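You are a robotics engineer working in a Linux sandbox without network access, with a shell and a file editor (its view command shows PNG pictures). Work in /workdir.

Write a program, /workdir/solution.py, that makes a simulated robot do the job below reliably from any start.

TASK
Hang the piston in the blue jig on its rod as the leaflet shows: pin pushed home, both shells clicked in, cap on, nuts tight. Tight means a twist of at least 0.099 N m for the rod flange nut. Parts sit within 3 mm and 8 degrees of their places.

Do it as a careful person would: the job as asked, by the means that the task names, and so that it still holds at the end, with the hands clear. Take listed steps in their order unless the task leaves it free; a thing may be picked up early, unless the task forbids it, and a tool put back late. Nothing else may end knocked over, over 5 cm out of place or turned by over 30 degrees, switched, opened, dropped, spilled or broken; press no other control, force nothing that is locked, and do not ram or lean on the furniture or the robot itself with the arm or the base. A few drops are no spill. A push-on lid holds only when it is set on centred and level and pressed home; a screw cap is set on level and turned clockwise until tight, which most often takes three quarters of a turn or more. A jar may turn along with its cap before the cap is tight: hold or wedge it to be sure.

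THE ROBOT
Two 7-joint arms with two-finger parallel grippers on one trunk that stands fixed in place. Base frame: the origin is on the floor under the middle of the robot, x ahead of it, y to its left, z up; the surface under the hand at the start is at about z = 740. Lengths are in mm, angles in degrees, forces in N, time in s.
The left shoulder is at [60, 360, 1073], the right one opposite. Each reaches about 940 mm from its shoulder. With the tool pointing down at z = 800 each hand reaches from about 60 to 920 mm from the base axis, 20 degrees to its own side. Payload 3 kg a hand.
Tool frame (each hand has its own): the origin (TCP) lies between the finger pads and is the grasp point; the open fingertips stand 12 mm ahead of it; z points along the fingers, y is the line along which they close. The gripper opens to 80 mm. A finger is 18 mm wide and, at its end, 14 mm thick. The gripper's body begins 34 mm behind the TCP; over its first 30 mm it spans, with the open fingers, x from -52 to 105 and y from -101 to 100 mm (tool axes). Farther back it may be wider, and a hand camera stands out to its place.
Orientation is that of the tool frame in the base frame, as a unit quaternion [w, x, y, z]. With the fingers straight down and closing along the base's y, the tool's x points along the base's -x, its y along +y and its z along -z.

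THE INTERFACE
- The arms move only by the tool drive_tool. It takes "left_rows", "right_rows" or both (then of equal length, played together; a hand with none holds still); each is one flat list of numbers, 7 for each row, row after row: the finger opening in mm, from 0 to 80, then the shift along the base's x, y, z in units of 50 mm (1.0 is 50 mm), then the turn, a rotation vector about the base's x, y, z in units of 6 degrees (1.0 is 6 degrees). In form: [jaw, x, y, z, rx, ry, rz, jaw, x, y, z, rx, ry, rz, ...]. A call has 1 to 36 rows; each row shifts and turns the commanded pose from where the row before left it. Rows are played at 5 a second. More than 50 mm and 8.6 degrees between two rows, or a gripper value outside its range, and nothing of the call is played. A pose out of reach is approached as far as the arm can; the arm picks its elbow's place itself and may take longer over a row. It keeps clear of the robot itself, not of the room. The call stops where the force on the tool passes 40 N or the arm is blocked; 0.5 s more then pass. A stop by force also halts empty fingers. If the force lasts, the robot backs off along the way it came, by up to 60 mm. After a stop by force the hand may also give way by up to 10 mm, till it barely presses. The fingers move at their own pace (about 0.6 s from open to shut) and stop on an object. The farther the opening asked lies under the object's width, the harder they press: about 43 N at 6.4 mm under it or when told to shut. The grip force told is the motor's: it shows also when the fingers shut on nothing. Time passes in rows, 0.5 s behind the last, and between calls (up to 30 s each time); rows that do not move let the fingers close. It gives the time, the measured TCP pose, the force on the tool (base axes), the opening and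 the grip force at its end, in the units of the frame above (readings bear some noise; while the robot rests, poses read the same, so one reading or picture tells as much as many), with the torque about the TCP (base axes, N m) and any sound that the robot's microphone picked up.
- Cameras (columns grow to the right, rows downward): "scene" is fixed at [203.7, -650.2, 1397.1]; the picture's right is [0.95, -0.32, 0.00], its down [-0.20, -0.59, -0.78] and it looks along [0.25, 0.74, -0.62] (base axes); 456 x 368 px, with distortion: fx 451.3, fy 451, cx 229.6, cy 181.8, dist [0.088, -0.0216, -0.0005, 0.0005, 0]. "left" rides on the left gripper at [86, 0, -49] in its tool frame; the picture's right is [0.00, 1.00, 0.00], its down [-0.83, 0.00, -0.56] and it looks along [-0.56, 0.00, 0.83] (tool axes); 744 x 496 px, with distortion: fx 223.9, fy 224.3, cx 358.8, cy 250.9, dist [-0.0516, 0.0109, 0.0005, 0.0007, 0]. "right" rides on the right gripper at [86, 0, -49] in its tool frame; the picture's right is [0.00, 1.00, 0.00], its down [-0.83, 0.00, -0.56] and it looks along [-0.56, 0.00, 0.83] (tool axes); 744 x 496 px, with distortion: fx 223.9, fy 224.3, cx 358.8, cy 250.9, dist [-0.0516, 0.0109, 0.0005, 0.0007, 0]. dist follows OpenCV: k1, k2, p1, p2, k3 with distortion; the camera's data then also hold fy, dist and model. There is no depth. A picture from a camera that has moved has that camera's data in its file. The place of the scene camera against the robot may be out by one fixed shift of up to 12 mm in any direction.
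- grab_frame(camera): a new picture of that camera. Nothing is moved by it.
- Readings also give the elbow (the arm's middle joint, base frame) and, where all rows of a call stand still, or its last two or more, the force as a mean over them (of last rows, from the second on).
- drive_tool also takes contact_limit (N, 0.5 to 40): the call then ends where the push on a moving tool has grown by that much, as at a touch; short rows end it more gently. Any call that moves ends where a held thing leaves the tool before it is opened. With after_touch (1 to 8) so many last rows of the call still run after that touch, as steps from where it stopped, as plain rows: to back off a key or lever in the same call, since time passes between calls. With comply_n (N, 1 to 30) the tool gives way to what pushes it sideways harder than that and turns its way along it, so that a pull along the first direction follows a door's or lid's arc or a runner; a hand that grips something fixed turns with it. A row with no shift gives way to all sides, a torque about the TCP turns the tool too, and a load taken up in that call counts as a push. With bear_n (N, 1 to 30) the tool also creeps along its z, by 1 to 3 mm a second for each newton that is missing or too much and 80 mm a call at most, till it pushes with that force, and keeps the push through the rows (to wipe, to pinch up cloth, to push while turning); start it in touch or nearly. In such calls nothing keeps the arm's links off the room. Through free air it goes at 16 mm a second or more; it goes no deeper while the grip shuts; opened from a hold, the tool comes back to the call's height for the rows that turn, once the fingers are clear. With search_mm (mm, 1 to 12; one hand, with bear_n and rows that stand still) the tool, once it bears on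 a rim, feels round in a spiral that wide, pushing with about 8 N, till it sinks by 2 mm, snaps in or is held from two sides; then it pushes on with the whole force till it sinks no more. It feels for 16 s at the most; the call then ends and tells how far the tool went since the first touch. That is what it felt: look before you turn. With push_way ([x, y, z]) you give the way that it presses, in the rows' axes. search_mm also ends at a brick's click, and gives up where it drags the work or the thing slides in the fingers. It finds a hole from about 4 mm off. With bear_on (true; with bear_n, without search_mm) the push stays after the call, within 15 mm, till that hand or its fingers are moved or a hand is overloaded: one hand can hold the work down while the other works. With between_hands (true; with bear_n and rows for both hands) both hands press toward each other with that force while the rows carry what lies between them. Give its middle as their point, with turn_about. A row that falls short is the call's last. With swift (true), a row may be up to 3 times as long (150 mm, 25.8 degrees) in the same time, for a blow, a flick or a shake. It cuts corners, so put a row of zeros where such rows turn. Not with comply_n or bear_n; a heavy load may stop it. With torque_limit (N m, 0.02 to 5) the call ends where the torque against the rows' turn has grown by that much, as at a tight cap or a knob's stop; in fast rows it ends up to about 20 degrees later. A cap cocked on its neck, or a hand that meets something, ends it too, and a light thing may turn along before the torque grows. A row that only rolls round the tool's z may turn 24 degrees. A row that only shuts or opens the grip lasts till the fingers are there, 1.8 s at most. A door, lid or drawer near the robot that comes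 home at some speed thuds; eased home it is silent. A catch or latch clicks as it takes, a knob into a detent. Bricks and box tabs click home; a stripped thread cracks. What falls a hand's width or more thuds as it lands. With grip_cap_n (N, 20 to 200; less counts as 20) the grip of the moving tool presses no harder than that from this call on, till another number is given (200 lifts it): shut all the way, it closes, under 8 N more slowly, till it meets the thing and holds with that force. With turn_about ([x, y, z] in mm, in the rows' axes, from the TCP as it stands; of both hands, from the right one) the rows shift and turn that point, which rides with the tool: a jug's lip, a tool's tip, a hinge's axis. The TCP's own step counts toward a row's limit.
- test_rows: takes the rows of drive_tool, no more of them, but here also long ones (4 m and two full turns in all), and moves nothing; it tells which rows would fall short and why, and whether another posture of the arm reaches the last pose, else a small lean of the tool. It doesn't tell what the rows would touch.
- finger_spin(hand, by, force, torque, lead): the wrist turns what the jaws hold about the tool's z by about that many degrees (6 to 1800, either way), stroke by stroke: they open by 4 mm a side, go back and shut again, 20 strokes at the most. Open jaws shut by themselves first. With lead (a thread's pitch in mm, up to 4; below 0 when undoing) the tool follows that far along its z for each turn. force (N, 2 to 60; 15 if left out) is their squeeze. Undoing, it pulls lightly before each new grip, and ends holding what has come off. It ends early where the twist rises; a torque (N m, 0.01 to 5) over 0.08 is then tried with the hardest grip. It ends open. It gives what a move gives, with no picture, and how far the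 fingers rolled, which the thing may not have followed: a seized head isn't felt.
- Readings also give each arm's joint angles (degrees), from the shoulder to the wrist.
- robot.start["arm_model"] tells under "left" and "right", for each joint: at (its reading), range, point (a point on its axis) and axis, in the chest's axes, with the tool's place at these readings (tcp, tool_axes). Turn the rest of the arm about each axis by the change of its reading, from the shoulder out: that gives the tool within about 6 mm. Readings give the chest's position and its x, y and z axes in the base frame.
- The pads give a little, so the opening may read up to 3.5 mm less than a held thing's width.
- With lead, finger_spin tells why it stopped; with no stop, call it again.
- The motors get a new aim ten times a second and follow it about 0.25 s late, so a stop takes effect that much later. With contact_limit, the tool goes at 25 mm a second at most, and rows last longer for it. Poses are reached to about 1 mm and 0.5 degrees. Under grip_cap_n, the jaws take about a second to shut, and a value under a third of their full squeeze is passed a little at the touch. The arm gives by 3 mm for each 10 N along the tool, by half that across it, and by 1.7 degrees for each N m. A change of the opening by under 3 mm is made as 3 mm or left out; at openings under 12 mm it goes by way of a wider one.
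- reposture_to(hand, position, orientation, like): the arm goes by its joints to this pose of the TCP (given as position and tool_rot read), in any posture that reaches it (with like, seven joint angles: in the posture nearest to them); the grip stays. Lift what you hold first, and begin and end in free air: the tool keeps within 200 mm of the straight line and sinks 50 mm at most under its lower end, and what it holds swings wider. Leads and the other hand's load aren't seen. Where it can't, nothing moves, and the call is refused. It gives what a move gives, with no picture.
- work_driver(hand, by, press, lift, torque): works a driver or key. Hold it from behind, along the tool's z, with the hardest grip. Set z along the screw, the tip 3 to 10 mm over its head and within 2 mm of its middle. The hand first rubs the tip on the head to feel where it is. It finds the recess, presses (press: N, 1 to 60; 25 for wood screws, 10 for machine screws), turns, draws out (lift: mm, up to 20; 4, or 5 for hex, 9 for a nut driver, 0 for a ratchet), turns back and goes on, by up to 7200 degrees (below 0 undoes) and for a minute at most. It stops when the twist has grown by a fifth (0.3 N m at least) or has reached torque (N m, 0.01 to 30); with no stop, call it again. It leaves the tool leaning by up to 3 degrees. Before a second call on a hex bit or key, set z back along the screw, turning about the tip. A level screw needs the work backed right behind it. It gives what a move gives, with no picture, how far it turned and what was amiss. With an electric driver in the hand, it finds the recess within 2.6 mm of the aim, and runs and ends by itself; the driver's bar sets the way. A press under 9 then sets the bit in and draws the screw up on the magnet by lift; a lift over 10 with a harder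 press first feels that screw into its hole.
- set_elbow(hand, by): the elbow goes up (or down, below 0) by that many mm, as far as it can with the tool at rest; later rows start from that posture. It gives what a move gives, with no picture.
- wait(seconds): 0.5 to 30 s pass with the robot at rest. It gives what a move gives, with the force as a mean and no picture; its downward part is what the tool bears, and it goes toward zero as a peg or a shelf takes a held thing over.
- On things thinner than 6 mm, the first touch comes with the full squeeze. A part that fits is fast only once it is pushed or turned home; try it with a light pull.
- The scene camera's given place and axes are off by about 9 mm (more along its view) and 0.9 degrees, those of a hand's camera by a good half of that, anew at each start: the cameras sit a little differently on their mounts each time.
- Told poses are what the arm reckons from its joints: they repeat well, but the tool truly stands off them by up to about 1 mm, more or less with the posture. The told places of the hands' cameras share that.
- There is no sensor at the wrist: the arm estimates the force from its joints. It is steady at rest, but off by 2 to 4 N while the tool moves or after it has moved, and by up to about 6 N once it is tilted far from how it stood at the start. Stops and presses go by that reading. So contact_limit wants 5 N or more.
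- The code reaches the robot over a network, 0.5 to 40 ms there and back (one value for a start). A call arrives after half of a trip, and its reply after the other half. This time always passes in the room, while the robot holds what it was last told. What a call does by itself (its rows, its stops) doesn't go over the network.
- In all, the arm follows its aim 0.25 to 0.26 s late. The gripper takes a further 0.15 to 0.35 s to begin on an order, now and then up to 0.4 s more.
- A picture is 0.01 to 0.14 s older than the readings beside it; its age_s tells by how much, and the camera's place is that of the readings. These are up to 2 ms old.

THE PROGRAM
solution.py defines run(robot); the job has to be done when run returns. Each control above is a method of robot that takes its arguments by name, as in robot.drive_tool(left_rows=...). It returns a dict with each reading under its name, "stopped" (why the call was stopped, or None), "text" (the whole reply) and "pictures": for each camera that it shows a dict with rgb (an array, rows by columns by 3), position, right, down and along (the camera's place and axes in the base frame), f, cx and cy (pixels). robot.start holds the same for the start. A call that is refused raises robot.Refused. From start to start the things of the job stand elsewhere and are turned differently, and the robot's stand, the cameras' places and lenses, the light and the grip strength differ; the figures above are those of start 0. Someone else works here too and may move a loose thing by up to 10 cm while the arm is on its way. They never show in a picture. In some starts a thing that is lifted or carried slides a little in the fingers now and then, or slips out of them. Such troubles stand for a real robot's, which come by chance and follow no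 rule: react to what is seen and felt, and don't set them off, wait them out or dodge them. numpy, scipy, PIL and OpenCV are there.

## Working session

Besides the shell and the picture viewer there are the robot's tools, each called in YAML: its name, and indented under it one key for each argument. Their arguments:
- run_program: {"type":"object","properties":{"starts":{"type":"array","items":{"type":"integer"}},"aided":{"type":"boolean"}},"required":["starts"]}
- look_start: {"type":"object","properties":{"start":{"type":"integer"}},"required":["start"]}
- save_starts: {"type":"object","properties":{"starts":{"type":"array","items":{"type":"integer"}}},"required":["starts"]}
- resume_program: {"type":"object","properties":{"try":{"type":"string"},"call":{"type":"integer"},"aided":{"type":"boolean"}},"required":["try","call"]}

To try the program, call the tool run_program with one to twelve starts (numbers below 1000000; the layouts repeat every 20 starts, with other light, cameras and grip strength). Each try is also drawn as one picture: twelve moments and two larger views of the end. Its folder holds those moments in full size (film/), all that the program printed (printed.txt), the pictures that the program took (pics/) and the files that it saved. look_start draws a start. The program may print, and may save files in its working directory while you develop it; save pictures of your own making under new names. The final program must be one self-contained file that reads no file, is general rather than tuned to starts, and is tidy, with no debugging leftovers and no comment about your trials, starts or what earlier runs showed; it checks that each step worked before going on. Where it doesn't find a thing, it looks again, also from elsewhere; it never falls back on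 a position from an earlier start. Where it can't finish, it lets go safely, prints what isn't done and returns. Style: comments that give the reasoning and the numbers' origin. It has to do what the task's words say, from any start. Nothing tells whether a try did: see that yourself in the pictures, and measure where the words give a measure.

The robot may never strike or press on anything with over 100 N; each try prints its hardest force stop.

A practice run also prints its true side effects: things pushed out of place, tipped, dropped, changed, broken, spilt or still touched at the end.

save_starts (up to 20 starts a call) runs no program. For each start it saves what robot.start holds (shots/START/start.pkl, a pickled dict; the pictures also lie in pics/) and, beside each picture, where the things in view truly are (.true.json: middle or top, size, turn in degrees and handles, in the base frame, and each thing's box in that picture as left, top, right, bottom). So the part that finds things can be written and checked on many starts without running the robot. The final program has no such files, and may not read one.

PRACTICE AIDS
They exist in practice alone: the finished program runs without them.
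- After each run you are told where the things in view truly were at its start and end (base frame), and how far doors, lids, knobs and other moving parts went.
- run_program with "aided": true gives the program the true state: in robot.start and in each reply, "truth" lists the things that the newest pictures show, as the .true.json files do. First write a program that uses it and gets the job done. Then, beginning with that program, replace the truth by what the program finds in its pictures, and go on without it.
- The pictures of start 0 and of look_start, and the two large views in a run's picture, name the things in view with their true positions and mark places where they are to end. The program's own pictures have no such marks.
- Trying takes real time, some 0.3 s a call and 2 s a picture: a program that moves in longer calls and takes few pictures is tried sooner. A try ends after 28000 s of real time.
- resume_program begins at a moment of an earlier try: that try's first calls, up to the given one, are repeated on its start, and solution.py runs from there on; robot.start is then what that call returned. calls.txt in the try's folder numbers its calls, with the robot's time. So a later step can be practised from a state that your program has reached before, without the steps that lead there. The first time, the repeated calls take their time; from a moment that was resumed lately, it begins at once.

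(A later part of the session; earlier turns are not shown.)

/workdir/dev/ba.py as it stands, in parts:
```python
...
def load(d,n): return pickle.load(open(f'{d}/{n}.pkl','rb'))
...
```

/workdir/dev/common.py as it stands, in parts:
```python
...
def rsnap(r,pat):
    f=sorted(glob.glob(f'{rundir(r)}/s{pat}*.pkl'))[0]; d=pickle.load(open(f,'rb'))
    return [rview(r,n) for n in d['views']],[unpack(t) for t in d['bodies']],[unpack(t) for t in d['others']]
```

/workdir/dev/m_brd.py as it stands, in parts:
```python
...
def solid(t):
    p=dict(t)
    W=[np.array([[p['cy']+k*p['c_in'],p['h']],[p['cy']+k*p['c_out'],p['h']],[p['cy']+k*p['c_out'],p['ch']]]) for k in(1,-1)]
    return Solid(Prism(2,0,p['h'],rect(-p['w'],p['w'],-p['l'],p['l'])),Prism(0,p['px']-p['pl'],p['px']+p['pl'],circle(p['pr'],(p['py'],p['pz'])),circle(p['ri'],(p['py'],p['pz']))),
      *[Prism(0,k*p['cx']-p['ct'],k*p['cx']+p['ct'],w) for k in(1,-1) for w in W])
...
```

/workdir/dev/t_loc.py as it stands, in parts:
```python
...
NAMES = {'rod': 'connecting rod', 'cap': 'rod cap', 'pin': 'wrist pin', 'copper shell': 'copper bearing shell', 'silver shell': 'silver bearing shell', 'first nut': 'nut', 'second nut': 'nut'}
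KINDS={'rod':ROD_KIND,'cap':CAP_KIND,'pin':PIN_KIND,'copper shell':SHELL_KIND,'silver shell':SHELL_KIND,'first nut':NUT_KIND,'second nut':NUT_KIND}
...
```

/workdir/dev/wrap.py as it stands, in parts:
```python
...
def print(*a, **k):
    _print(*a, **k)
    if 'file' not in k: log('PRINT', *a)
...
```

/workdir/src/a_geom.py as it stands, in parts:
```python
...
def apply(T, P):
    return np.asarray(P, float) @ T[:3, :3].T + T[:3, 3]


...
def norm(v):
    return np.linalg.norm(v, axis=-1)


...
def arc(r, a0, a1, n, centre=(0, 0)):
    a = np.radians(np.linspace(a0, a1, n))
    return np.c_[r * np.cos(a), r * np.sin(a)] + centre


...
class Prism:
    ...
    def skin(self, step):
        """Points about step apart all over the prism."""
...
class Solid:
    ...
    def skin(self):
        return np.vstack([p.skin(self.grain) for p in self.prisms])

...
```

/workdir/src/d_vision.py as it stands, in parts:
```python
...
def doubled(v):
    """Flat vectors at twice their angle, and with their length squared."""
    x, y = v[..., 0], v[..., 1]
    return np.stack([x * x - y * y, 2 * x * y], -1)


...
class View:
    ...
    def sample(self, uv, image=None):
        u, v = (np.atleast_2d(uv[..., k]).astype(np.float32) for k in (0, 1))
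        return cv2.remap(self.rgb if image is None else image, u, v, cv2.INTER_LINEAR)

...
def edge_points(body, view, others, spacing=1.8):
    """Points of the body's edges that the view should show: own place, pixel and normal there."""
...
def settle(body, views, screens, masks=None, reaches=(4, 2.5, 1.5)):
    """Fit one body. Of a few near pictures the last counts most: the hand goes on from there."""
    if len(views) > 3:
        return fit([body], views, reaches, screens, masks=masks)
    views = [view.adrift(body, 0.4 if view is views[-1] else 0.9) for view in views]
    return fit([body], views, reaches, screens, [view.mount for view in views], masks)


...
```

```bash
cd /workdir && cat src/e_kinds.py src/g_arm.py; cat dev/t_loc.py dev/t_stock.py dev/wrap.py
```

```text
# ---------------------------------------------------------------------------------------------
# How the parts can lie and be held
# ---------------------------------------------------------------------------------------------

TIGHTEST = 0.8          # least clearance of the hand: the arm is only good to about that
STAND_OFF = 45.0        # the hand comes in and goes out along its z over this distance
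LET_GO = 8.0            # the jaws open by this much to let go
MOVE = 10.0             # the cost of picking a part up once; a strained posture costs 2 to 4
TIP_EDGE = shift(8.75, 0, -12.2)    # the TCP, from the tips' edge away from the camera
DOWN = ry(180)          # the tool pointing down, its camera toward the robot

# How far a fit may move a part that lies flat, one that may roll, and one that leans on something.
FLAT, ROLLING = (4, 4, 0.3, 0.05, 0.05, 10), (4, 4, 0.3, 3, 0.05, 10)
# A fit can catch on the wrong edge; it is then freed by one of these steps along the bench.
NUDGES = [(3, 0, 0, 0, 0, 0), (0, 3, 0, 0, 0, 0), (0, 0, 0, 0, 0, 6), (0, 0, 0, 0, 0, 15)]
LEANING, SEATED = (5, 5, 5, 15, 15, 15), (2, 2, 3, 3, 3, 5)
# The same for a part between the pads, as it was gripped and after it has slid.
HELD, SLID = (2, 0.3, 0.7, 0.3, 1.5, 0.3), (2, 0.3, 2, 0.3, 5, 0.3)

# A grip: the tool's pose in the part's frame. Only a final one can bring the part to its place.
Grip = namedtuple("Grip", "T width cost final")
# A way of lying, with the poses from which the part falls into it: (turn off it, height, cost).
Rest = namedtuple("Rest", "T prior drops", defaults=(FLAT, ()))


def grips(point, axis, leans, depth, width, cost=0.0, final=False, aside=0.0):
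    """Grips that close along one axis of the part, with the camera on either side.

    The point lies `depth` ahead of the TCP. At a lean of 180 the tool comes from the part's +z
    (from its -y when it closes along z).
    """
    across = {"x": rz(90), "y": np.eye(4), "z": rx(90)}[axis]
    return [Grip(shift(*point) @ across @ ry(lean) @ shift(aside, 0, -depth) @ rz(side),
                 width, cost, final) for lean in leans for side in (0, 180)]


class Kind:
    """A sort of part.

    Its twins are the turns that leave it as it was. The jaws come at it `slack` wider than it
    is. It is searched for in grids of `cell` mm.
    """

    def __init__(self, solid, twins, all_grips, rests, slack, cell=1.5):
        self.solid, self.twins, self.cell = solid, np.array(twins), cell
        # Leave out the grips in which the part itself would reach the gripper's body.
        itself = Room(-np.inf, [Body(solid, np.eye(4))])
        usable = [g for g in all_grips if itself.for_hand(g.T[None], 200, 200)[0] > 0]
        self.grips = np.array([twin @ g.T for g in usable for twin in twins])
        self.width, self.cost, self.final = (np.repeat(x, len(twins))
                                             for x in list(zip(*usable))[1:])
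        self.slack = np.maximum(slack, 22 - self.width)     # a shell's thin wall is curved
        self.rests = [rest._replace(
            T=solid.grounded(rest.T),
            drops=[(shift(0, 0, height) @ solid.grounded(off @ rest.T), height, cost)
                   for off, height, cost in [(np.eye(4), 0, 0), *rest.drops]]) for rest in rests]
        # Which grips take the part out of each way of lying, and at what cost they leave it there.
        self.takes = np.array([self.off_bench(rest.T, self.slack) for rest in self.rests])
        self.leaves = np.array([
            np.min([self.any_twin(np.where(self.off_bench(T, LET_GO), cost, np.inf))
                    for T, _, cost in rest.drops], 0) for rest in self.rests])

    def off_bench(self, T, slack):
        return hand_height(T @ self.grips, self.width + slack) >= TIGHTEST

    def any_twin(self, costs):
        """Once the part is held, a grip is as good as the best of its twins."""
        return np.repeat(costs.reshape(-1, len(self.twins)).min(1), len(self.twins))

    def route(self, finals, home=None):
        """What is still to pay from each way of lying, and from each grip by putting it down.

        The route ends with one of the grips that have a cost in `finals`, or lying as `home`.
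        """
        to_go = np.where(np.arange(len(self.rests)) == home, 0, np.inf)
        for _ in range(len(self.rests) + 1):
            after = (self.leaves + to_go[:, None]).min(0)
            by_grip = MOVE + self.cost + np.minimum(after, finals)
            to_go = np.minimum(to_go, np.where(self.takes, by_grip, np.inf).min(1))
        return to_go, after

    @cached_property
    def tilts(self):
        """Poses for the ways it may lean on something low, about 16 degrees apart."""
        ups = []
        for up in np.vstack([hemisphere(80), -hemisphere(80)]):
            if not ups or (self.twins[:, :3, :3] @ up @ np.transpose(ups)).max() < 0.98:
                ups.append(up)
        turns = [turn(unit(np.cross(up, (0, 0, 1))) * angle(up, (0, 0, 1))) for up in ups]
        poses = [self.solid.grounded(pose(R=R)) for R in turns]
        return [T for T in poses if apply(T, self.solid.middle)[2] < 45]


HALF_TURN = [np.eye(4), rz(180)]

# The rod is held across its shank. With the camera on the small end's side, a lean of 122 keeps
# the camera over the bench when the rod stands; on the other side, 108 keeps it off the studs.
ROD_KIND = Kind(ROD, HALF_TURN, [
    *grips((0, 0, 57), "y", [122], 6, 22.8, 0.5, final=True),
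    *grips((0, 0, 62), "y", [108], 5, 23.3, final=True),
    *grips((0, 0, 62), "y", [55, 90], 7, 23.3),
    *grips((0, 0, 0), "y", [55, 90, 125], 7, 27, 3),
], [Rest(ry(90))], slack=18, cell=2.5)

# The pin is held by its last 9 mm, so that most of it can enter the piston.
PIN_KIND = Kind(PIN, [flip @ rx(a) for flip in HALF_TURN for a in range(0, 360, 15)], [
    *grips((-30, 0, 8), "y", [153], 0, 18, final=True),
    *grips((-29, 0, 8), "y", [160], 0, 18, 0.5, final=True),
    *grips((-20, 0, 0), "y", [90, 135], 8, 18),
    *grips((0, 0, 0), "y", [180], 9.7, 18),
], [Rest(np.eye(4)), Rest(ry(90))], slack=24)

# A shell can only be fitted while held by the edges of one end, and these are only free when it
# lies on its back. From its edge it is tipped over, held across its ends; the camera's stalk
# keeps that turn 16 degrees short, and it falls the rest. It settles rolled by 11 degrees.
SHELL_OVERLAP = 5.5     # the fingertips reach this far down the end by which it is fitted
SHELL_KIND = Kind(SHELL, HALF_TURN, [
    *grips((0, 21.4, -0.8), "x", [180], 12.2 - SHELL_OVERLAP, 18, final=True),
    *grips((0, 21.4, -0.8), "x", [169, 191], 12.2 - SHELL_OVERLAP, 18, 0.5, final=True),
    *grips((-13, 0, -1), "y", [138], 0, 45),
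    *grips((-10, 0, -3), "y", [90], 0, 45),
    *grips((-12, 0, -2), "y", [55, 70, 115], 0, 45, 0.5),
    *grips((0, 0, -3), "y", [180], 7, 45),
    *grips((0, 0, -21.4), "x", [0, 45], 6, 18, 0.5),
    *[g._replace(T=rx(a) @ g.T) for a in range(-60, 61, 30)
      for g in grips((-3, 0, -21.4), "z", [60, 90, 120], 7, 2, 1.0)],
], [Rest(ry(90)),
    Rest(rx(11), ROLLING, [(ry(16) @ rx(-11), 0, 0.5), (rx(94), 0, 3)]),
    Rest(rx(180))], slack=13)

# The cap is held at one lug, the pads a little toward the side they come from. It is turned over
# in two quarter turns, standing on its end in between.
CAP_KIND = Kind(CAP, HALF_TURN, [
    *[g for lean in range(0, 360, 12)
      for g in grips((0, 30, 14 - 3 * np.cos(np.radians(lean))), "x", [lean], 4, 22,
                     final=abs(lean - 180) <= 48)],
    *grips((0, 31, 14), "z", range(0, 360, 15), 8, CAP_HEIGHT, 0.5),
], [Rest(rx(180)), Rest(rx(90)), Rest(np.eye(4)), Rest(ry(90))], slack=14, cell=2.0)
BORE_UP = 0

# A nut that lies on its side or on its head is tipped by 62 degrees, past its balance at about
# 50. It is so small that it has to be held in a corner of the pads for that.
NUT_KIND = Kind(NUT, [rz(a) for a in range(0, 360, 60)], [
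    *grips((0, 0, 6), "y", [180], 9.2, 13, final=True),
    *[g for lean, off in product((160, 145), (-4, -10.5))
      for g in grips((off, 0, 1.8), "y", [lean], 12.2, 13, 1, aside=-9)],
    *grips((0, 0, 6), "y", [0], 9.2, 15),
    *grips((0, 0, 6), "x", [90], 9.2, 15),
    *[g for aside in (-5.5, 5.5) for g in grips((0, 0, 6), "x", [40, 130], 8.9, 15, aside=aside)],
], [*[Rest(T, FLAT, [(rx(a), 3, 1) for a in (-28, 28)]) for T in (np.eye(4), rx(90))],
    Rest(rx(180))], slack=16)


# ---------------------------------------------------------------------------------------------
# One arm
# ---------------------------------------------------------------------------------------------

TOUCH = 8.0     # a touch: the force reading wanders by up to 6 N when the tool is tilted


class Arm:
    """Moves in absolute poses. `aim` follows the commanded pose, from which rows are counted."""

    def __init__(self, robot, side, readings, sounds):
        self.robot, self.side, self.readings, self.sounds = robot, side, readings, sounds
        self.sign = 1 if side == "left" else -1
        chest = pose(readings["chest position"], squared(np.array(readings["chest axes"]).T))
        self.chain = Chain(readings["arm_model"][side], chest)
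        self.mount = Body(None, np.eye(4), (6, 6, 6, 0.7, 0.7, 0.7))
        self.tool_in_camera = inv(told_camera(readings["pictures"][side])) @ self.tool
        self.aim, self.jaw, self.parked = self.tool, 80.0, False
        self.part, self.grip, self.held_width = None, None, 0.0
        self.way_out = None     # a free pose, while the hand is in among things

    @property
    def tool(self):
        w, *xyz = self.readings[self.side + "_tool_rot"]
        R = Rotation.from_quat([*xyz, w]).as_matrix()
        return pose(self.readings[self.side + "_position"], R)

    @property
    def joints(self):
        return np.array(self.readings[self.side + "_joint angles"], float)

    @property
    def width(self):
        return float(self.readings[self.side + "_width"])

    def call(self, control, **arguments):
        """Run one of the robot's controls, and return why it stopped ("" if it did not)."""
        try:
            reply = getattr(self.robot, control)(**arguments)
        except self.robot.Refused as refusal:
            return f"refused: {refusal}"
        self.readings.update(reply)
        self.sounds.append(str(reply.get("heard", "")))
        stopped = reply["stopped"] or ""
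        if self.part and ("left the tool" in stopped or self.width < self.held_width / 2):
            part, self.part, self.aim = self.part, None, self.tool
            part.lose(self.tool)
            raise Setback(f"the {part.name} slipped out of the fingers")
        return stopped

    def drive(self, row, count=1, **options):
        rows = [float(x) for x in (self.jaw, *row)] * count
        return self.call("drive_tool", **{self.side + "_rows": rows}, **options)

    def look(self):
        picture = self.robot.grab_frame(camera=self.side)["pictures"][self.side]
        # The arm may still creep a little after a move; the picture's own data are the newest.
        return View(picture, told_camera(picture) @ self.tool_in_camera, self.width, self.mount)

    def set_jaw(self, opening):
        self.jaw = float(np.clip(opening, 0, 80))
        if abs(self.width - self.jaw) > 1.5 and self.drive(np.zeros(6)):
            self.aim = self.tool    # a stop by force halts the fingers too, short of their grip
            self.drive(np.zeros(6))

    def line(self, goal, step, **options):
        """Rows along the straight way to the goal; 8 degrees a row is just under the limit."""
        start = self.aim
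        d, w = goal[:3, 3] - start[:3, 3], turn_of(goal @ inv(start))
        count = int(np.ceil(max(norm(d) / step, norm(w) / 8, 1)))
        self.aim = goal
        for done in range(0, count, 36):
            stopped = self.drive(np.r_[d / 50, w / 6] / count, min(36, count - done), **options)
            if "as much as was asked" in stopped:
                # After a touch the commanded pose lies on the line, as far along as the tool.
                share = np.clip((self.tool[:3, 3] - start[:3, 3]) @ d / (d @ d + 1e-6), 0, 1)
                self.aim = pose(start[:3, 3] + share * d, turn(share * w) @ start[:3, :3])
                return True
            if stopped:
                self.aim = self.tool
                if "contact_limit" in options and "passed its limit" in stopped:
                    return True
                raise Setback(f"the {self.side} arm was stopped ({stopped[:80]})")
        return False

    def glide(self, goal):
        """Straight through free air. The arm lands within 1 mm; a wider miss is made good once."""
        for limit in (1.6, 4.0):
            self.line(goal, 25 if self.part else 40)
            if np.max(gap(self.tool, goal)) < limit:
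                return
            self.aim = self.tool
        raise Setback(f"the {self.side} arm fell short")

    def creep(self, goal, force=TOUCH, step=4.0):
        """Slowly toward the goal; tell whether a touch of that force ended the move."""
        return self.line(goal, step, contact_limit=force)

    def swing(self, goal, posture):
        """By the joints; tell whether the robot found a way."""
        x, y, z, w = Rotation.from_matrix(goal[:3, :3]).as_quat().tolist()
        stopped = self.call("reposture_to", hand=self.side, position=goal[:3, 3].tolist(),
                            orientation=[w, x, y, z], like=posture.tolist())
        there = not stopped and np.max(gap(self.tool, goal)) < 5
        self.aim = goal if there else self.tool
        return there

    def withdraw(self):
        if self.way_out is not None:
            goal, self.way_out = self.way_out, None
            self.glide(goal)

    def clearance(self, room, tools):
        """The least room that the hand and what it holds have at any of these poses."""
        least = min(room.for_hand(tools, self.width, self.width).min(),
                    hand_height(tools, self.width).min() - room.floor)
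        if self.part:
            skin = apply(self.part.body.T, self.part.solid.skin[::3])
            least = min(least, room.for_balls(apply_all(tools, skin)).min())
        return least
# t_loc.py RUNGLOB [name pattern] : re-run locate on the near snapshots
exec(open('/workdir/dev/common.py').read())
import re
NAMES = {'rod': 'connecting rod', 'cap': 'rod cap', 'pin': 'wrist pin', 'copper shell': 'copper bearing shell', 'silver shell': 'silver bearing shell', 'first nut': 'nut', 'second nut': 'nut'}
KINDS={'rod':ROD_KIND,'cap':CAP_KIND,'pin':PIN_KIND,'copper shell':SHELL_KIND,'silver shell':SHELL_KIND,'first nut':NUT_KIND,'second nut':NUT_KIND}
SOL={'jig':JIG,'piston':PISTON,'board':BOARD,'tray':TRAY,'leaflet':LEAFLET,'neighbour':NEIGHBOUR}
if os.environ.get('X'): exec(os.environ['X'])
def scene_of(os_,name):
    part=Part(name,KINDS[name],{'copper shell':True,'silver shell':False}.get(name)); sc=Scene([part]); sc.floor=740.
    for k,b in enumerate(os_):
        if b.name in SOL: b.solid=SOL[b.name]
        sc.fixed[b.name if b.name not in sc.fixed else b.name+str(k)]=b
    return sc,part
if __name__=='__main__':
  items=[]
  for f in sorted(glob.glob(f'/workdir/runs/{sys.argv[1]}/s*_loc_*.pkl')):
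    if len(sys.argv)>2 and not re.search(sys.argv[2],f): continue
    d=pickle.load(open(f,'rb'))
    if len(d['views'])>3: continue
    r=f.split('/')[-2]; tag=f.split('/')[-1][1:-4]; name=tag[8:].replace('_',' ')
    vs,bs,os_=rsnap(r,tag); sc,part=scene_of(os_,name)
    tr=[t for t in vs[-1].truth if t['name'].endswith(NAMES[name])]
    if not tr: continue
    ref=apply(bs[0].T,part.solid.middle) if bs else vs[-1].tool[:3,3]
    t=min(tr,key=lambda t:norm(np.array(t['centre'])-ref)); c=np.array(t['centre']); t0=time.time()
    ok=sc.locate(part,vs,c+(3,-3,0),(25,25)); mid=(part.solid.skin.min(0)+part.solid.skin.max(0))/2
    old='%s %s'%((c-apply(bs[0].T,mid)).round(1),bs[0].T[2,:3].round(2)) if bs else ''
    print(r,tag,'tilt',t['tilt'],'|',('err %s up %s sc %.2f %s'%((c-apply(part.body.T,mid)).round(1),part.body.T[2,:3].round(2),part.body.score,'LEAN'*bool(part.body.prior[2]==5))) if ok else 'NONE','| old',old,'%.0fs'%(time.time()-t0),flush=True)
    if ok: items.append((vs[-1],[part.body],r[:3]+tag,os_))
  if items: draw(items[:12],cols=min(4,len(items)),size=(400,340))
# t_stock.py RUNGLOB part(0/1) [fix]: take_stock on the first survey of each run, against the truth
__name__='x'; exec(open('/workdir/dev/t_loc.py').read())
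for d in sorted(glob.glob('/workdir/runs/'+sys.argv[1]+'*'))[int(sys.argv[2])::2]:
  r=d.split('/')[-1]; f=sorted(glob.glob(d+'/s*_loc_rod.pkl'))
  if not f: continue
  vs,bs,os_=rsnap(r,f[0].split('/')[-1][1:-4])
  if len(vs)<10: continue
  parts=[Part(n,KINDS[n],{'copper shell':True,'silver shell':False}.get(n)) for n in ('rod','cap','pin','copper shell','silver shell','first nut','second nut')]
  sc=Scene(parts if len(sys.argv)<4 else []); sc.floor=740.
  for b in os_:
    if b.name in ('jig','piston','neighbour'): b.solid=SOL[b.name]; sc.fixed[b.name]=b
  sc.fixed['leaflet']=Body(LEAFLET, shift(125, 0, 0) @ pose(sc.fixed['jig'].T[:3, 3]))
  t=time.process_time(); sc.take_stock(vs); tr=[t for v in vs for t in v.truth]; out=[]
  for p in sc.loose:
    c=[np.array(t['centre']) for t in tr if t['name'].endswith(NAMES[p.name])]
    e=min(norm(x-p.middle) for x in c) if p.body and c else -1
    out.append(p.name[:3]+(' NONE' if not p.body else ' %.2f'%p.body.score+('' if e<4 else ' ERR%.0f'%e)))
  print(r[:3]+r[9:],' '.join('%s %.2f'%(n[:2],sc.fixed[n].score) if n in sc.fixed else n+' NONE' for n in ('leaflet','tray','board')),'|',' '.join(out),'%.0fs'%(time.process_time()-t),flush=True)


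# ======== dev logging (not part of the final program) ========
import pickle, time, functools, traceback
np.set_printoptions(suppress=True, precision=1, linewidth=200)
_LOG = open('log.txt', 'w'); _S = {'call': 0, 'truth': {}, 'depth': 0, 'n': 0, 't': 0}
def log(*a): print(' ' * _S['depth'] + ' '.join(str(x) for x in a), file=_LOG, flush=True)
def _p(T): return '%s' % T[:3, 3].round(1).tolist()
def _tilt(T): return 'tilt %.0f yaw %.0f' % (angle(T[:3, 2], (0, 0, -1)), np.degrees(np.arctan2(-T[1, 0], -T[0, 0])))
_NAMES = {'rod': 'connecting rod', 'cap': 'rod cap', 'pin': 'wrist pin', 'copper shell': 'copper bearing shell', 'silver shell': 'silver bearing shell', 'first nut': 'nut', 'second nut': 'nut', 'piston': 'piston'}
def _true(name, p):
    c = [t for t in _S['truth'] if t['name'].endswith(_NAMES[name])]
    if not c: return ''
    t = min(c, key=lambda t: norm(np.array(t['centre']) - p))
    return 'TRUE-est %s tilt %s yaw %s' % ((np.array(t['centre']) - p).round(1).tolist(), t['tilt'], t['yaw'])
def _mid(b): return (b.solid.skin.min(0) + b.solid.skin.max(0)) / 2
def _wrap(cls, name, after=None, before=None):
    f = getattr(cls, name)
    @functools.wraps(f)
    def g(*a, **k):
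        if before: log(before(*a, **k))
        _S['depth'] += bool(before); t = time.process_time()
        try: r = f(*a, **k)
        finally: _S['depth'] -= bool(before)
        if after:
            x = after(r, *a, **k); dt = time.process_time() - t
            if x: log(x, '(cpu %.0fs)' % dt if dt > 2 else '')
        return r
    setattr(cls, name, g)
_call = Arm.call
def _call2(self, control, **k):
    _S['call'] += 1; err = ''
    try: err = x = _call(self, control, **k); err = x * x.startswith('refused'); return x
    except Setback as e: err = 'SETBACK ' + str(e); raise
    finally:
        r = self.readings; h = self.side
        opt = {a: b for a, b in k.items() if not a.endswith('_rows') and a not in ('hand', 'position', 'orientation', 'like', 'push_way')}
        extra = {a: (r[a] if a == 'fingers rolled' else r.pop(a)) for a in list(r) if not a.startswith(('left', 'right', 'chest', 'text', 'pictures', 'stopped', 'truth', 'time', 'stops so', 'arm_model'))}
        log('#%d t%.0f %s %s%s' % (_S['call'], r['time'], h[0], control[:5], opt or ''), _p(self.tool), 'w', self.width, 'F', r[h + '_wrist_force'], 'J', self.joints.round().astype(int).tolist(),
            ('like %s' % np.round(k['like']).astype(int).tolist()) if 'like' in k and np.abs(self.joints - k['like']).max() > 5 else '', (r['stopped'] or '')[:(50 if 'as much as' in (r['stopped'] or '') else 300)], extra or '', err)
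Arm.call = _call2
class _Robot:
    def __init__(s, r): s.r = r; s.start = r.start; s.Refused = r.Refused
    def __getattr__(s, n): return getattr(s.r, n)
    def grab_frame(s, **k):
        x = s.r.grab_frame(**k); _S['call'] += 1; _S['truth'] = x.get('truth', []); _S['pic'] = x['pictures'][k['camera']]; return x
_look = Arm.look
def _look2(self):
    v = _look(self); _S['n'] += 1; v.n = _S['n']
    cv2.imwrite('v%03d.jpg' % v.n, _S['pic']['rgb'][:, :, ::-1], [1, 98, cv2.IMWRITE_JPEG_SAMPLING_FACTOR, cv2.IMWRITE_JPEG_SAMPLING_FACTOR_444])
    pickle.dump(dict(pic={k: x for k, x in _S['pic'].items() if k != 'rgb'}, tool=v.tool, opening=v.opening, mount=self.mount.T, side=self.side, truth=_S['truth']), open('v%03d.pkl' % v.n, 'wb'))
    log('view', v.n); return v
Arm.look = _look2
def _dump(tag, views, bodies, scene):
    names = {id(b): n for n, b in scene.fixed.items()}; names.update({id(p.body): p.name for p in scene.loose})
    def pack(b): return (names.get(id(b), '?'), b.T, b.held, [(p.axis, p.lo, p.hi, p.loops, p.drawn, p.floor) for p in b.solid.prisms], b.solid.lines, b.prior, b.frame, b.pivot)
    pickle.dump(dict(views=[v.n for v in views], bodies=[pack(b) for b in bodies if b], others=[pack(b) for b in scene.bodies(*bodies)]), open('s%03d_%s.pkl' % (views[-1].n, tag.replace(' ', '_')), 'wb'))
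def _located(r, self, part, views, centre, half):
    _dump('loc_' + part.name, views, [part.body], self)
    if not r: return 'locate %s half %s: NONE %s' % (part.name, half, _true(part.name, np.array(centre)))
    b = part.body; m = apply(b.T, _mid(b))
    return 'locate %s half %s: %s up %s score %.2f %s %s' % (part.name, half, m.round(1).tolist(), b.T[2, :3].round(2).tolist(), b.score, 'LEAN' * bool(b.prior[2] == 5), _true(part.name, m))
_wrap(Scene, 'locate', _located)
_wrap(Scene, 'calibrate', lambda r, s, v: 'calibrate %s jig %s piston %s %.2f %.2f mounts %s' % (r, _p(s.fixed['jig'].T), _p(s.fixed['piston'].T), s.fixed['jig'].score, s.fixed['piston'].score, [x.mount.offset() for x in (v[0], v[-1])]))
_wrap(Scene, 'find_fixtures', lambda r, s, v: 'fixtures %s' % [(n, _p(b.T), round(b.score, 2)) for n, b in s.fixed.items() if n in ('leaflet', 'tray', 'board')])
_refit = refit
def refit(body, views, screens, nudges=(), masks=None):
    b = _refit(body, views, screens, nudges, masks)
    if masks: return b
    if b.held and len(nudges): log('slid? %.2f' % b.score, (apply(b.T, b.pivot) - apply(body.T, body.pivot)).round(1).tolist(), turn_of(b.T @ inv(body.T))[1].round()); return b
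    d = inv(body.T) @ b.T
    T = b.placed(views[-1]); nm = {id(PISTON): 'piston', id(ROD): 'rod', id(CAP): 'cap', id(PIN): 'pin', id(NUT): 'first nut'}.get(id(b.solid), 'rod' if len(b.solid.prisms) > 7 else 'cap' if len(b.solid.prisms) == 2 else 'copper shell')
    mid = {'rod': (0, 0, 68.5), 'piston': (0, 0, -4)}.get(nm, _mid(b)); m = apply(T, mid)
    if nm == 'copper shell': nm = min(('copper shell', 'silver shell'), key=lambda n: min([norm(np.array(t['centre']) - m) for t in _S['truth'] if t['name'].endswith(_NAMES[n])] + [999]))
    log('refit', nm, 'held' * b.held, 'score %.2f' % b.score, 'moved', (apply(b.T, b.pivot) - apply(body.T, body.pivot)).round(1).tolist(), turn_of(b.T @ inv(body.T)).round(1).tolist(), 'at', m.round(1).tolist(), _true(nm, m))
    _dump('refit_' + nm + '_held' * b.held, views, [b, body], _S['scene']); return b
for _n in ('survey', 'look_around'): _wrap(Hands, _n, before=lambda *a, n=_n: n.upper())
_wrap(Hands, 'pick', before=lambda s, p, o: 'PICK %s %s grip %d open %.0f cost %.1f %s %s' % (p.name, o.arm.side, o.index // len(p.kind.twins), o.opened, o.cost, _p(o.tool), _tilt(o.tool)))
_wrap(Hands, 'approach', before=lambda s, p, r: 'APPROACH %s to_go %s' % (p.name, r.to_go))
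_wrap(Hands, 'drag', before=lambda s, p, r: 'DRAG %s' % p.name)
_wrap(Hands, 'put_down', before=lambda s, a: 'PUT DOWN %s' % a.part.name)
_wrap(Hands, 'plan_drop', lambda r, *a: 'drop cost %.1f at %s tool %s up %s' % (r[0].cost, _p(r[1]), _tilt(r[0].tool), r[2].T[2, :3].round(2).tolist()))
_wrap(Hands, 'choose', lambda r, s, p, *a: 'CHOSE to %s: %s #%d cost %.1f %s %s' % (p, r.arm.side, r.index, r.cost, _p(r.tool), _tilt(r.tool)))
_wrap(Hands, 'hop', lambda r, s, a, g, q: None if r else 'HOP FAILED to %s %s' % (_p(g), _tilt(g)))
for _n in ('look_over', 'make_room', 'fit_rod', 'fit_pin', 'fit_copper', 'fit_silver', 'fit_cap', 'fit_nut', 'square_up', 'stand_back', 'line_up'): _wrap(Job, _n, before=lambda *a, n=_n: '=== ' + n)
_print = print
def print(*a, **k):
    _print(*a, **k)
    if 'file' not in k: log('PRINT', *a)
def run(robot):
    r = _Robot(robot)
    if RESUME:
        R = pickle.loads(bytes.fromhex(RESUME)); r.start = dict(robot.start, arm_model=R['arm_model']); r.start.update(R['chest'])
        r.start['pictures'] = {s: robot.grab_frame(camera=s)['pictures'][s] for s in ('left', 'right')}
    job = Job(r); _S['scene'] = sc = job.scene; t = time.process_time()
    if RESUME:
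        sc.floor = 740.; parts = {p.name: p for p in sc.loose}; sc.loose = [parts[n] for n in R['loose']]
        for name, T, held, prisms, lines, prior, frame, pivot in R['bodies']:
            b = Body(Solid(*[Prism(a, lo, hi, *map(np.array, loops), drawn=dr, floor=fl) for a, lo, hi, loops, dr, fl in prisms], lines=lines), np.array(T), prior, np.array(frame), pivot); b.score = 0.5
            if name in R['loose']:
                if name == 'cap' and len(prisms) > 1: parts[name].solid = b.solid
                b.solid = parts[name].solid; parts[name].body = b
            else:
                b.solid = {'jig': JIG, 'piston': PISTON, 'board': BOARD, 'tray': TRAY, 'leaflet': LEAFLET, 'neighbour': NEIGHBOUR}.get(name, b.solid); sc.fixed[name] = b
        for a in job.hands.arms: a.mount.T = np.array(R['mounts'][a.side]); a.jaw = a.width
        for n, p in R['last'].items(): parts[n].last = np.array(p, float); parts[n].body = None
        job.steps = job.steps[R['step']:]
    if STEPS: job.steps = job.steps[:STEPS] + job.steps[-1:]
    try: job.run()
    except Exception: print(traceback.format_exc()[-700:])
    print('calls %d views %d time %.0f cpu %.0f' % (_S['call'], _S['n'], job.hands.arms[0].readings['time'], time.process_time() - t))
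STEPS = 0; RESUME = None
```

```bash
cd /workdir && cat runs/038_start49/printed.txt; grep -n "locate first nut\|PRINT\|SURVEY\|LOOK_AROUND" runs/038_start49/log.txt | cut -c1-170 | head -70
```

```text
Setback: the cap slipped out of the fingers
Setback: the first nut slipped out of the fingers
Setback: the pictures of the first nut disagree
Setback: the fingers missed the first nut
Setback: the pictures of the first nut disagree
Setback: the pictures of the first nut disagree
Setback: the fingers missed the first nut
Not done: tighten the first nut; turn the piston square again; tighten the second nut; turn the piston square again
calls 570 views 105 time 838 cpu 212
13: SURVEY
48: locate first nut half (260, 360): [380.1, -27.1, 746.0] up [0.0, 0.0, 1.0] score 0.39  TRUE-est [0.9, 0.1, 0.0] tilt 0 yaw -49.0 (cpu 14s)
298:PRINT Setback: the cap slipped out of the fingers
300: LOOK_AROUND
540:  locate first nut half (25, 25): [380.3, -26.8, 746.0] up [-0.0, 0.0, 1.0] score 0.52  TRUE-est [0.7, -0.2, 0.0] tilt 0 yaw -49.0 
550:PRINT Setback: the first nut slipped out of the fingers
552: LOOK_AROUND
571: locate first nut half (150, 150): [349.2, -207.2, 746.4] up [-0.0, 1.0, 0.0] score 0.36  TRUE-est [105.8, 206.2, -0.4] tilt 0 yaw -5.0 (cpu 3s)
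588:  locate first nut half (25, 25): [360.0, -200.7, 746.4] up [0.0, 1.0, 0.0] score 0.39  TRUE-est [95.0, 199.7, -0.4] tilt 0 yaw -5.0 (cpu 2s)
596:  locate first nut half (25, 25): [348.1, -180.7, 746.4] up [-0.0, 1.0, 0.0] score 0.44  TRUE-est [106.9, 179.7, -0.4] tilt 0 yaw -5.0 (cpu 2s)
602:  locate first nut half (25, 25): [359.9, -176.0, 746.4] up [0.0, 1.0, 0.0] score 0.36  TRUE-est [95.1, 175.0, -0.4] tilt 0 yaw -5.0 (cpu 2s)
609:  locate first nut half (25, 25): [348.2, -158.0, 746.4] up [0.0, 1.0, 0.0] score 0.45  TRUE-est [106.8, 157.0, -0.4] tilt 0 yaw -5.0 
610:PRINT Setback: the pictures of the first nut disagree
618:  locate first nut half (25, 25): [347.7, -148.7, 757.1] up [-0.0, 1.0, -0.05] score 0.42 LEAN TRUE-est [107.3, 147.7, -11.1] tilt 0 yaw -5.0 
624:PRINT Setback: the fingers missed the first nut
633:  locate first nut half (25, 25): [359.8, -143.4, 746.4] up [0.0, 1.0, 0.0] score 0.35  TRUE-est [95.2, 142.4, -0.4] tilt 0 yaw -5.0 
641:  locate first nut half (25, 25): [348.5, -124.6, 746.4] up [0.0, 1.0, 0.0] score 0.45  TRUE-est [106.5, 123.6, -0.4] tilt 0 yaw -5.0 
647:  locate first nut half (25, 25): [360.2, -100.2, 746.4] up [-0.0, 1.0, 0.0] score 0.37  TRUE-est [94.8, 99.2, -0.4] tilt 0 yaw -5.0 
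655:  locate first nut half (25, 25): [348.6, -96.1, 746.4] up [0.0, 1.0, 0.0] score 0.43  TRUE-est [106.4, 95.1, -0.4] tilt 0 yaw -5.0 
656:PRINT Setback: the pictures of the first nut disagree
664:  locate first nut half (25, 25): [360.1, -92.7, 746.4] up [-0.0, 1.0, 0.0] score 0.36  TRUE-est [94.9, 91.7, -0.4] tilt 0 yaw -5.0 
681:  locate first nut half (25, 25): [348.1, -92.1, 746.4] up [0.0, 1.0, 0.0] score 0.42  TRUE-est [106.9, 91.1, -0.4] tilt 0 yaw -5.0 
687:  locate first nut half (25, 25): [357.7, -101.0, 746.4] up [0.0, 1.0, 0.0] score 0.38  TRUE-est [97.3, 100.0, -0.4] tilt 0 yaw -5.0 (cpu 2s)
694:  locate first nut half (25, 25): [359.0, -100.9, 746.4] up [0.0, 1.0, 0.0] score 0.36  TRUE-est [96.0, 99.9, -0.4] tilt 0 yaw -5.0 (cpu 3s)
695:PRINT Setback: the pictures of the first nut disagree
702:  locate first nut half (25, 25): [347.6, -91.1, 746.4] up [0.0, 1.0, 0.0] score 0.42  TRUE-est [107.4, 90.1, -0.4] tilt 0 yaw -5.0 (cpu 2s)
708:  locate first nut half (25, 25): [357.1, -90.5, 746.4] up [0.0, 1.0, 0.0] score 0.43  TRUE-est [97.9, 89.5, -0.4] tilt 0 yaw -5.0 (cpu 2s)
715:  locate first nut half (25, 25): [358.9, -90.6, 746.4] up [0.0, 1.0, 0.0] score 0.35  TRUE-est [96.1, 89.6, -0.4] tilt 0 yaw -5.0 (cpu 2s)
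721:PRINT Setback: the fingers missed the first nut
728:PRINT Not done: tighten the first nut; turn the piston square again; tighten the second nut; turn the piston square again
729:PRINT calls 570 views 105 time 838 cpu 212
```

```bash
cd /workdir && cat dev/snap.py dev/crop.py dev/common.py; ls runs/038_start49/s*loc_first* | head -50
```

```text
# snap.py RUN pat [pat..]: overlay of the fitted bodies on the snapshot's views
exec(open('/workdir/dev/common.py').read())
items=[]
for pat in sys.argv[2:]:
    vs,bs,os_=rsnap(sys.argv[1],pat)
    items+=[(v,bs[:1],f'{pat} v{v.n}',os_) for v in vs[-3:]]
draw(items,cols=min(3,len(items)),size=(520,440))
# crop.py RUN name half_mm views...: enlarged crops round a thing's true place (no overlay)
exec(open('/workdir/dev/common.py').read())
r,name,half=sys.argv[1],sys.argv[2],float(sys.argv[3]); ims=[]; S=int(os.environ.get('S',260)); near=eval(os.environ.get('NEAR','None'))
for n in map(int,sys.argv[4:]):
    v=rview(r,n); raw=cv2.imread(f'{rundir(r)}/v{n:03d}.jpg')
    c=[np.array(t['centre']) for t in v.truth if name in t['name']]
    if near is not None: c=[x for x in c if norm(x-near)<70] or [np.array(near,float)]
    if not c: continue
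    c=min(c,key=lambda x:norm(x-v.camera[:3,3])); uv=v.project(c[None])[0]; s=S/2/(half*v.focal[0]/norm(c-v.camera[:3,3]))
    M=np.array([[-s,0,S/2+s*uv[0]],[0,-s,S/2+s*uv[1]]]); im=cv2.warpAffine(raw,M,(S,S),flags=cv2.INTER_CUBIC)
    im=np.clip(im*(200/np.percentile(im,95)),0,255).astype(np.uint8); cv2.putText(im,str(n),(4,14),0,0.5,(0,255,255)); ims.append(im)
cols=min(4,len(ims))
while len(ims)%cols: ims.append(ims[0]*0)
cv2.imwrite('/workdir/dev/v.png',np.vstack([np.hstack(ims[i:i+cols]) for i in range(0,len(ims),cols)]))
import sys,pickle,glob,json,time,os
G={}
def build(*extra):
    fs=sorted(glob.glob('/workdir/src/*.py'))
    return ''.join(open(f).read() for f in fs)
for f in sorted(glob.glob('/workdir/src/*.py')): exec(compile(open(f).read(),f,'exec'),globals())
np.set_printoptions(suppress=True,precision=2,linewidth=170)
def newmount(): return Body(None,np.eye(4),[6,6,6,.7,.7,.7])
def loadview(d,n,mounts):
    p=pickle.load(open(f'{d}/{n}.pkl','rb')); h=p['hand']; q=p['poses'][h+'_tool_rot']
    v=View(p,pose(p['poses'][h+'_position'],Rotation.from_quat([*q[1:],q[0]]).as_matrix()),p['poses'][h+'_width'],mounts[h]); v.n=n; v.raw=p['rgb']; return v
def truth(s):
    T={}
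    for c in ['scene','right','left']:
        for t in json.load(open(f'/workdir/shots/{s%20}/pics/000_{c}.true.json'))['things']: T.setdefault((t['name'],tuple(t['centre'])),t)
    return list(T.values())
def draw(items,cols=3,size=(500,400),out='/workdir/dev/v.png',gain=1.3,maxs=7):
    # items: (view, bodies[, title])
    ims=[]
    for it in items:
        v,bs=it[:2]
        uvs=[edge_points(b,v,list(bs)+list(it[3] if len(it)>3 else []),2.0)[1] for b in bs]
        uv=np.vstack([u for u in uvs]+[np.zeros((0,2))])
        if len(uv)==0: uv=np.array([[0,0],v.size])
        c=(uv.max(0)+uv.min(0))/2; s=min(maxs,(np.array(size)/((uv.max(0)-uv.min(0))*1.15+10)).min())
        M=np.array([[-s,0,size[0]/2+s*c[0]],[0,-s,size[1]/2+s*c[1]]])
        im=cv2.warpAffine(np.clip(v.rgb[:,:,::-1]*gain,0,255).astype(np.uint8),M,size,flags=cv2.INTER_CUBIC)
        for u,col in zip(uvs,[(0,255,0),(0,0,255),(255,255,0),(255,0,255),(0,255,255)]*5):
            for q in u@M[:,:2].T+M[:,2]: cv2.rectangle(im,(int(round(q[0])),int(round(q[1]))),(int(round(q[0]))+(s>3),int(round(q[1]))+(s>3)),col,-1)
        cv2.putText(im,str(it[2]) if len(it)>2 else str(getattr(v,'n','')),(4,14),0,0.5,(0,255,255)); ims.append(im)
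    while len(ims)%cols: ims.append(ims[0]*0)
    cv2.imwrite(out,np.vstack([np.hstack(ims[i:i+cols]) for i in range(0,len(ims),cols)]))
def rundir(r): return sorted(glob.glob(f'/workdir/runs/{r}*'))[0]
_M={}
def rview(r,n,mounts=None):
    d=rundir(r); p=pickle.load(open(f'{d}/v{n:03d}.pkl','rb'))
    pic=dict(p['pic']); pic['rgb']=cv2.imread(f'{d}/v{n:03d}.jpg')[:,:,::-1]
    if mounts is None: m=newmount(); m.T=p['mount'].copy()
    else: m=mounts[p['side']]
    v=View(pic,p['tool'],p['opening'],m); v.n=n; v.side=p['side']; v.truth=p['truth']; v.logged=p['mount']; return v
def unpack(t):
    name,T,held,prisms,lines,prior,frame,pivot=t
    b=Body(Solid(*[Prism(a,lo,hi,*loops,drawn=dr,floor=fl) for a,lo,hi,loops,dr,fl in prisms],lines=lines),T,prior,frame,pivot,held); b.name=name; return b
def rsnap(r,pat):
    f=sorted(glob.glob(f'{rundir(r)}/s{pat}*.pkl'))[0]; d=pickle.load(open(f,'rb'))
    return [rview(r,n) for n in d['views']],[unpack(t) for t in d['bodies']],[unpack(t) for t in d['others']]
runs/038_start49/s013_loc_first_nut.pkl
runs/038_start49/s070_loc_first_nut.pkl
runs/038_start49/s073_loc_first_nut.pkl
runs/038_start49/s075_loc_first_nut.pkl
runs/038_start49/s077_loc_first_nut.pkl
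runs/038_start49/s079_loc_first_nut.pkl
runs/038_start49/s081_loc_first_nut.pkl
runs/038_start49/s083_loc_first_nut.pkl
runs/038_start49/s085_loc_first_nut.pkl
runs/038_start49/s087_loc_first_nut.pkl
runs/038_start49/s089_loc_first_nut.pkl
runs/038_start49/s091_loc_first_nut.pkl
runs/038_start49/s093_loc_first_nut.pkl
runs/038_start49/s095_loc_first_nut.pkl
runs/038_start49/s097_loc_first_nut.pkl
runs/038_start49/s099_loc_first_nut.pkl
runs/038_start49/s101_loc_first_nut.pkl
runs/038_start49/s103_loc_first_nut.pkl
runs/038_start49/s105_loc_first_nut.pkl
```

```bash
cd /workdir && python3 dev/snap.py 038_start49 075_loc 079_loc
```

```text
(no output)
```

View /workdir/dev/v.png

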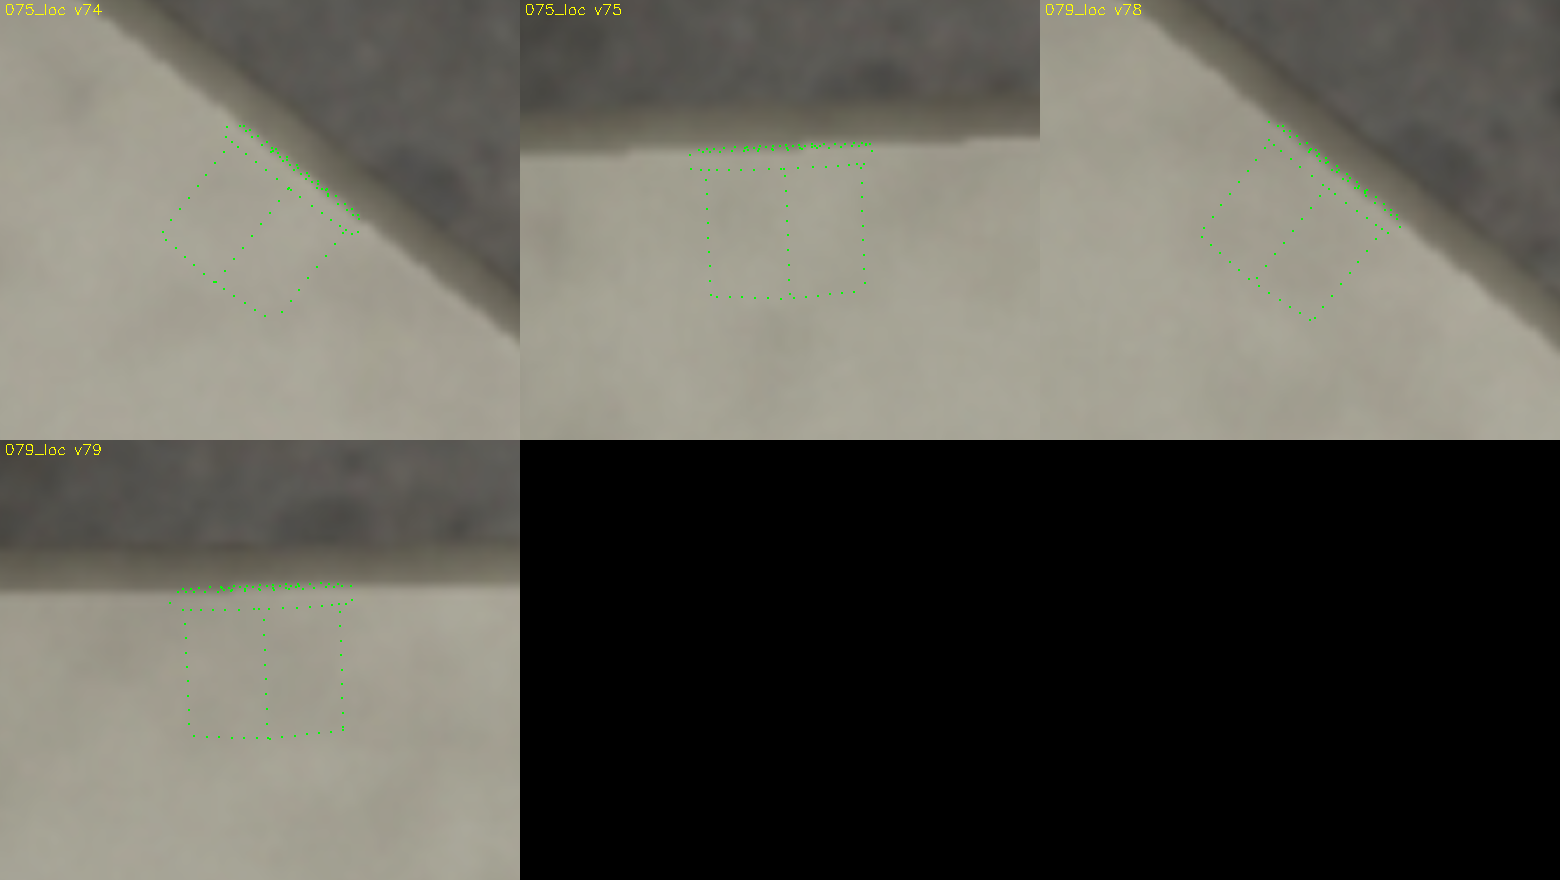

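```bash
cd /workdir && cat > dev/t_dir.py <<'EOF'
__name__='x'; exec(open('/workdir/dev/t_loc.py').read())
def weakest(body, views, screens):
    e=arc(1,0,345,24); tot=np.zeros(2)
    for view in views:
        _, uv, normal = edge_points(body, view, screens)
        if len(uv)<3: continue
        d=doubled(normal); along=(view.sample(uv, view.edges)[0]*d).sum(1)
        w=((1+d@e.T)/2)**2
        m=(along@w)/(w.sum(0)+3); tot+=len(uv)*np.array([m.min(),1])
    return tot[0]/max(tot[1],1)
rows=[]
for f in sorted(glob.glob(f'/workdir/runs/{sys.argv[1]}/s*_loc_*.pkl'))[int(sys.argv[2])::2]:
    d=pickle.load(open(f,'rb'))
    if not d['bodies']: continue
    r=f.split('/')[-2]; tag=f.split('/')[-1][1:-4]; name=tag[8:].replace('_',' ')
    vs,bs,os_=rsnap(r,tag); b=bs[0]; b.solid=KINDS[name].solid if name!='cap' else b.solid
    mid=apply(b.T,(b.solid.skin.min(0)+b.solid.skin.max(0))/2)
    c=[np.array(t['centre']) for v in vs for t in v.truth if t['name'].endswith(NAMES[name])]
    err=min([norm(x-mid) for x in c]+[999])
    b=settle(b,vs,os_)
    rows.append((name,len(vs),err,b.score,weakest(b,vs,os_),r,tag))
pickle.dump(rows,open(f'/workdir/dev/dir{sys.argv[2]}.pkl','wb'))
EOF
nproc; (time python3 dev/t_dir.py "03[3-8]*" 0 &  python3 dev/t_dir.py "03[3-8]*" 1; wait) 2>&1 | tail -5
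python3 - <<'EOF'
import pickle,numpy as np
R=sum([pickle.load(open(f'/workdir/dev/dir{k}.pkl','rb')) for k in (0,1)],[])
for n in ('rod','cap','pin','shell','nut'):
  for far in (0,1):
    t=[r for r in R if n in r[0] and (r[1]>3)==far and r[2]<5]
    if t: print(n,far,len(t),'score',np.percentile([r[3] for r in t],[0,5,50]).round(2),'weak',np.percentile([r[4] for r in t],[0,2,5,50]).round(2),'ratio',np.percentile([r[4]/r[3] for r in t],[0,2,5,50]).round(2))
for r in sorted(R,key=lambda r:r[5:]):
  if r[2]>=5: print(r[5][:3],r[5][9:],r[6],r[1],'err %.0f sc %.2f weak %.2f'%r[2:5])
EOF
```

```text
2

real	2m32.476s
user	2m25.280s
sys	0m5.621s
rod 0 45 score [0.59 0.62 0.66] weak [0.4  0.42 0.43 0.51] ratio [0.61 0.64 0.66 0.79]
rod 1 32 score [0.41 0.42 0.54] weak [0.18 0.24 0.29 0.37] ratio [0.44 0.54 0.61 0.69]
cap 0 105 score [0.42 0.55 0.64] weak [0.17 0.32 0.38 0.55] ratio [0.29 0.6  0.66 0.86]
cap 1 30 score [0.34 0.37 0.52] weak [0.2  0.2  0.21 0.37] ratio [0.54 0.55 0.58 0.74]
pin 0 49 score [0.36 0.47 0.55] weak [0.21 0.25 0.28 0.42] ratio [0.48 0.53 0.59 0.78]
pin 1 29 score [0.3  0.31 0.4 ] weak [0.02 0.04 0.06 0.24] ratio [0.08 0.12 0.18 0.56]
shell 0 185 score [0.39 0.52 0.69] weak [0.22 0.38 0.41 0.58] ratio [0.56 0.63 0.71 0.86]
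shell 1 56 score [0.36 0.37 0.55] weak [0.2  0.23 0.25 0.4 ] ratio [0.56 0.59 0.62 0.73]
nut 0 81 score [0.35 0.43 0.52] weak [0.27 0.29 0.31 0.42] ratio [0.64 0.67 0.7  0.82]
nut 1 58 score [0.15 0.22 0.37] weak [0.04 0.06 0.09 0.23] ratio [0.24 0.28 0.4  0.63]
033 26 013_loc_silver_shell 10 err 7 sc 0.39 weak 0.27
033 34 021_loc_first_nut 3 err 37 sc 0.39 weak 0.18
033 34 024_loc_first_nut 3 err 40 sc 0.38 weak 0.07
033 34 035_loc_first_nut 3 err 6 sc 0.40 weak 0.29
033 34 095_loc_cap 3 err 999 sc 0.71 weak 0.58
033 34 097_loc_cap 2 err 999 sc 0.66 weak 0.56
033 48 039_loc_silver_shell 2 err 16 sc 0.40 weak 0.36
035 35 022_loc_second_nut 3 err 999 sc 0.62 weak 0.44
035 35 024_loc_second_nut 2 err 999 sc 0.87 weak 0.85
036 46 035_loc_silver_shell 2 err 6 sc 0.57 weak 0.51
037 50 065_loc_cap 3 err 999 sc 0.65 weak 0.54
037 50 068_loc_cap 3 err 999 sc 0.72 weak 0.62
037 51 015_loc_copper_shell 2 err 6 sc 0.45 weak 0.38
038 49 073_loc_first_nut 3 err 232 sc 0.37 weak 0.01
038 49 075_loc_first_nut 2 err 221 sc 0.39 weak -0.03
038 49 077_loc_first_nut 2 err 209 sc 0.44 weak -0.10
038 49 079_loc_first_nut 2 err 199 sc 0.37 weak -0.05
038 49 081_loc_first_nut 2 err 190 sc 0.45 weak -0.13
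038 49 083_loc_first_nut 2 err 183 sc 0.33 weak -0.16
038 49 085_loc_first_nut 2 err 171 sc 0.35 weak -0.04
038 49 087_loc_first_nut 2 err 163 sc 0.45 weak -0.12
038 49 089_loc_first_nut 2 err 137 sc 0.36 weak -0.03
038 49 091_loc_first_nut 2 err 143 sc 0.44 weak -0.18
038 49 093_loc_first_nut 2 err 132 sc 0.36 weak -0.03
038 49 095_loc_first_nut 2 err 140 sc 0.43 weak -0.20
038 49 097_loc_first_nut 2 err 140 sc 0.38 weak -0.08
038 49 099_loc_first_nut 2 err 139 sc 0.37 weak -0.18
038 49 101_loc_first_nut 2 err 140 sc 0.43 weak -0.14
038 49 103_loc_first_nut 2 err 133 sc 0.40 weak -0.05
038 49 105_loc_first_nut 2 err 131 sc 0.36 weak -0.18
038 54 032_loc_silver_shell 10 err 271 sc 0.54 weak 0.32
038 54 035_loc_silver_shell 3 err 271 sc 0.19 weak 0.06
038 54 048_loc_silver_shell 10 err 284 sc 0.51 weak 0.31
038 54 051_loc_silver_shell 3 err 284 sc 0.27 weak 0.02
038 54 146_loc_silver_shell 3 err 315 sc 0.35 weak 0.18
038 54 149_loc_silver_shell 2 err 315 sc -0.01 weak -0.09
038 54 174_loc_silver_shell 3 err 295 sc 0.43 weak 0.17
038 54 177_loc_silver_shell 3 err 293 sc 0.42 weak 0.24
038 54 180_loc_silver_shell 3 err 293 sc 0.42 weak 0.25
038 60 060_loc_pin 2 err 34 sc 0.06 weak -0.18
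```

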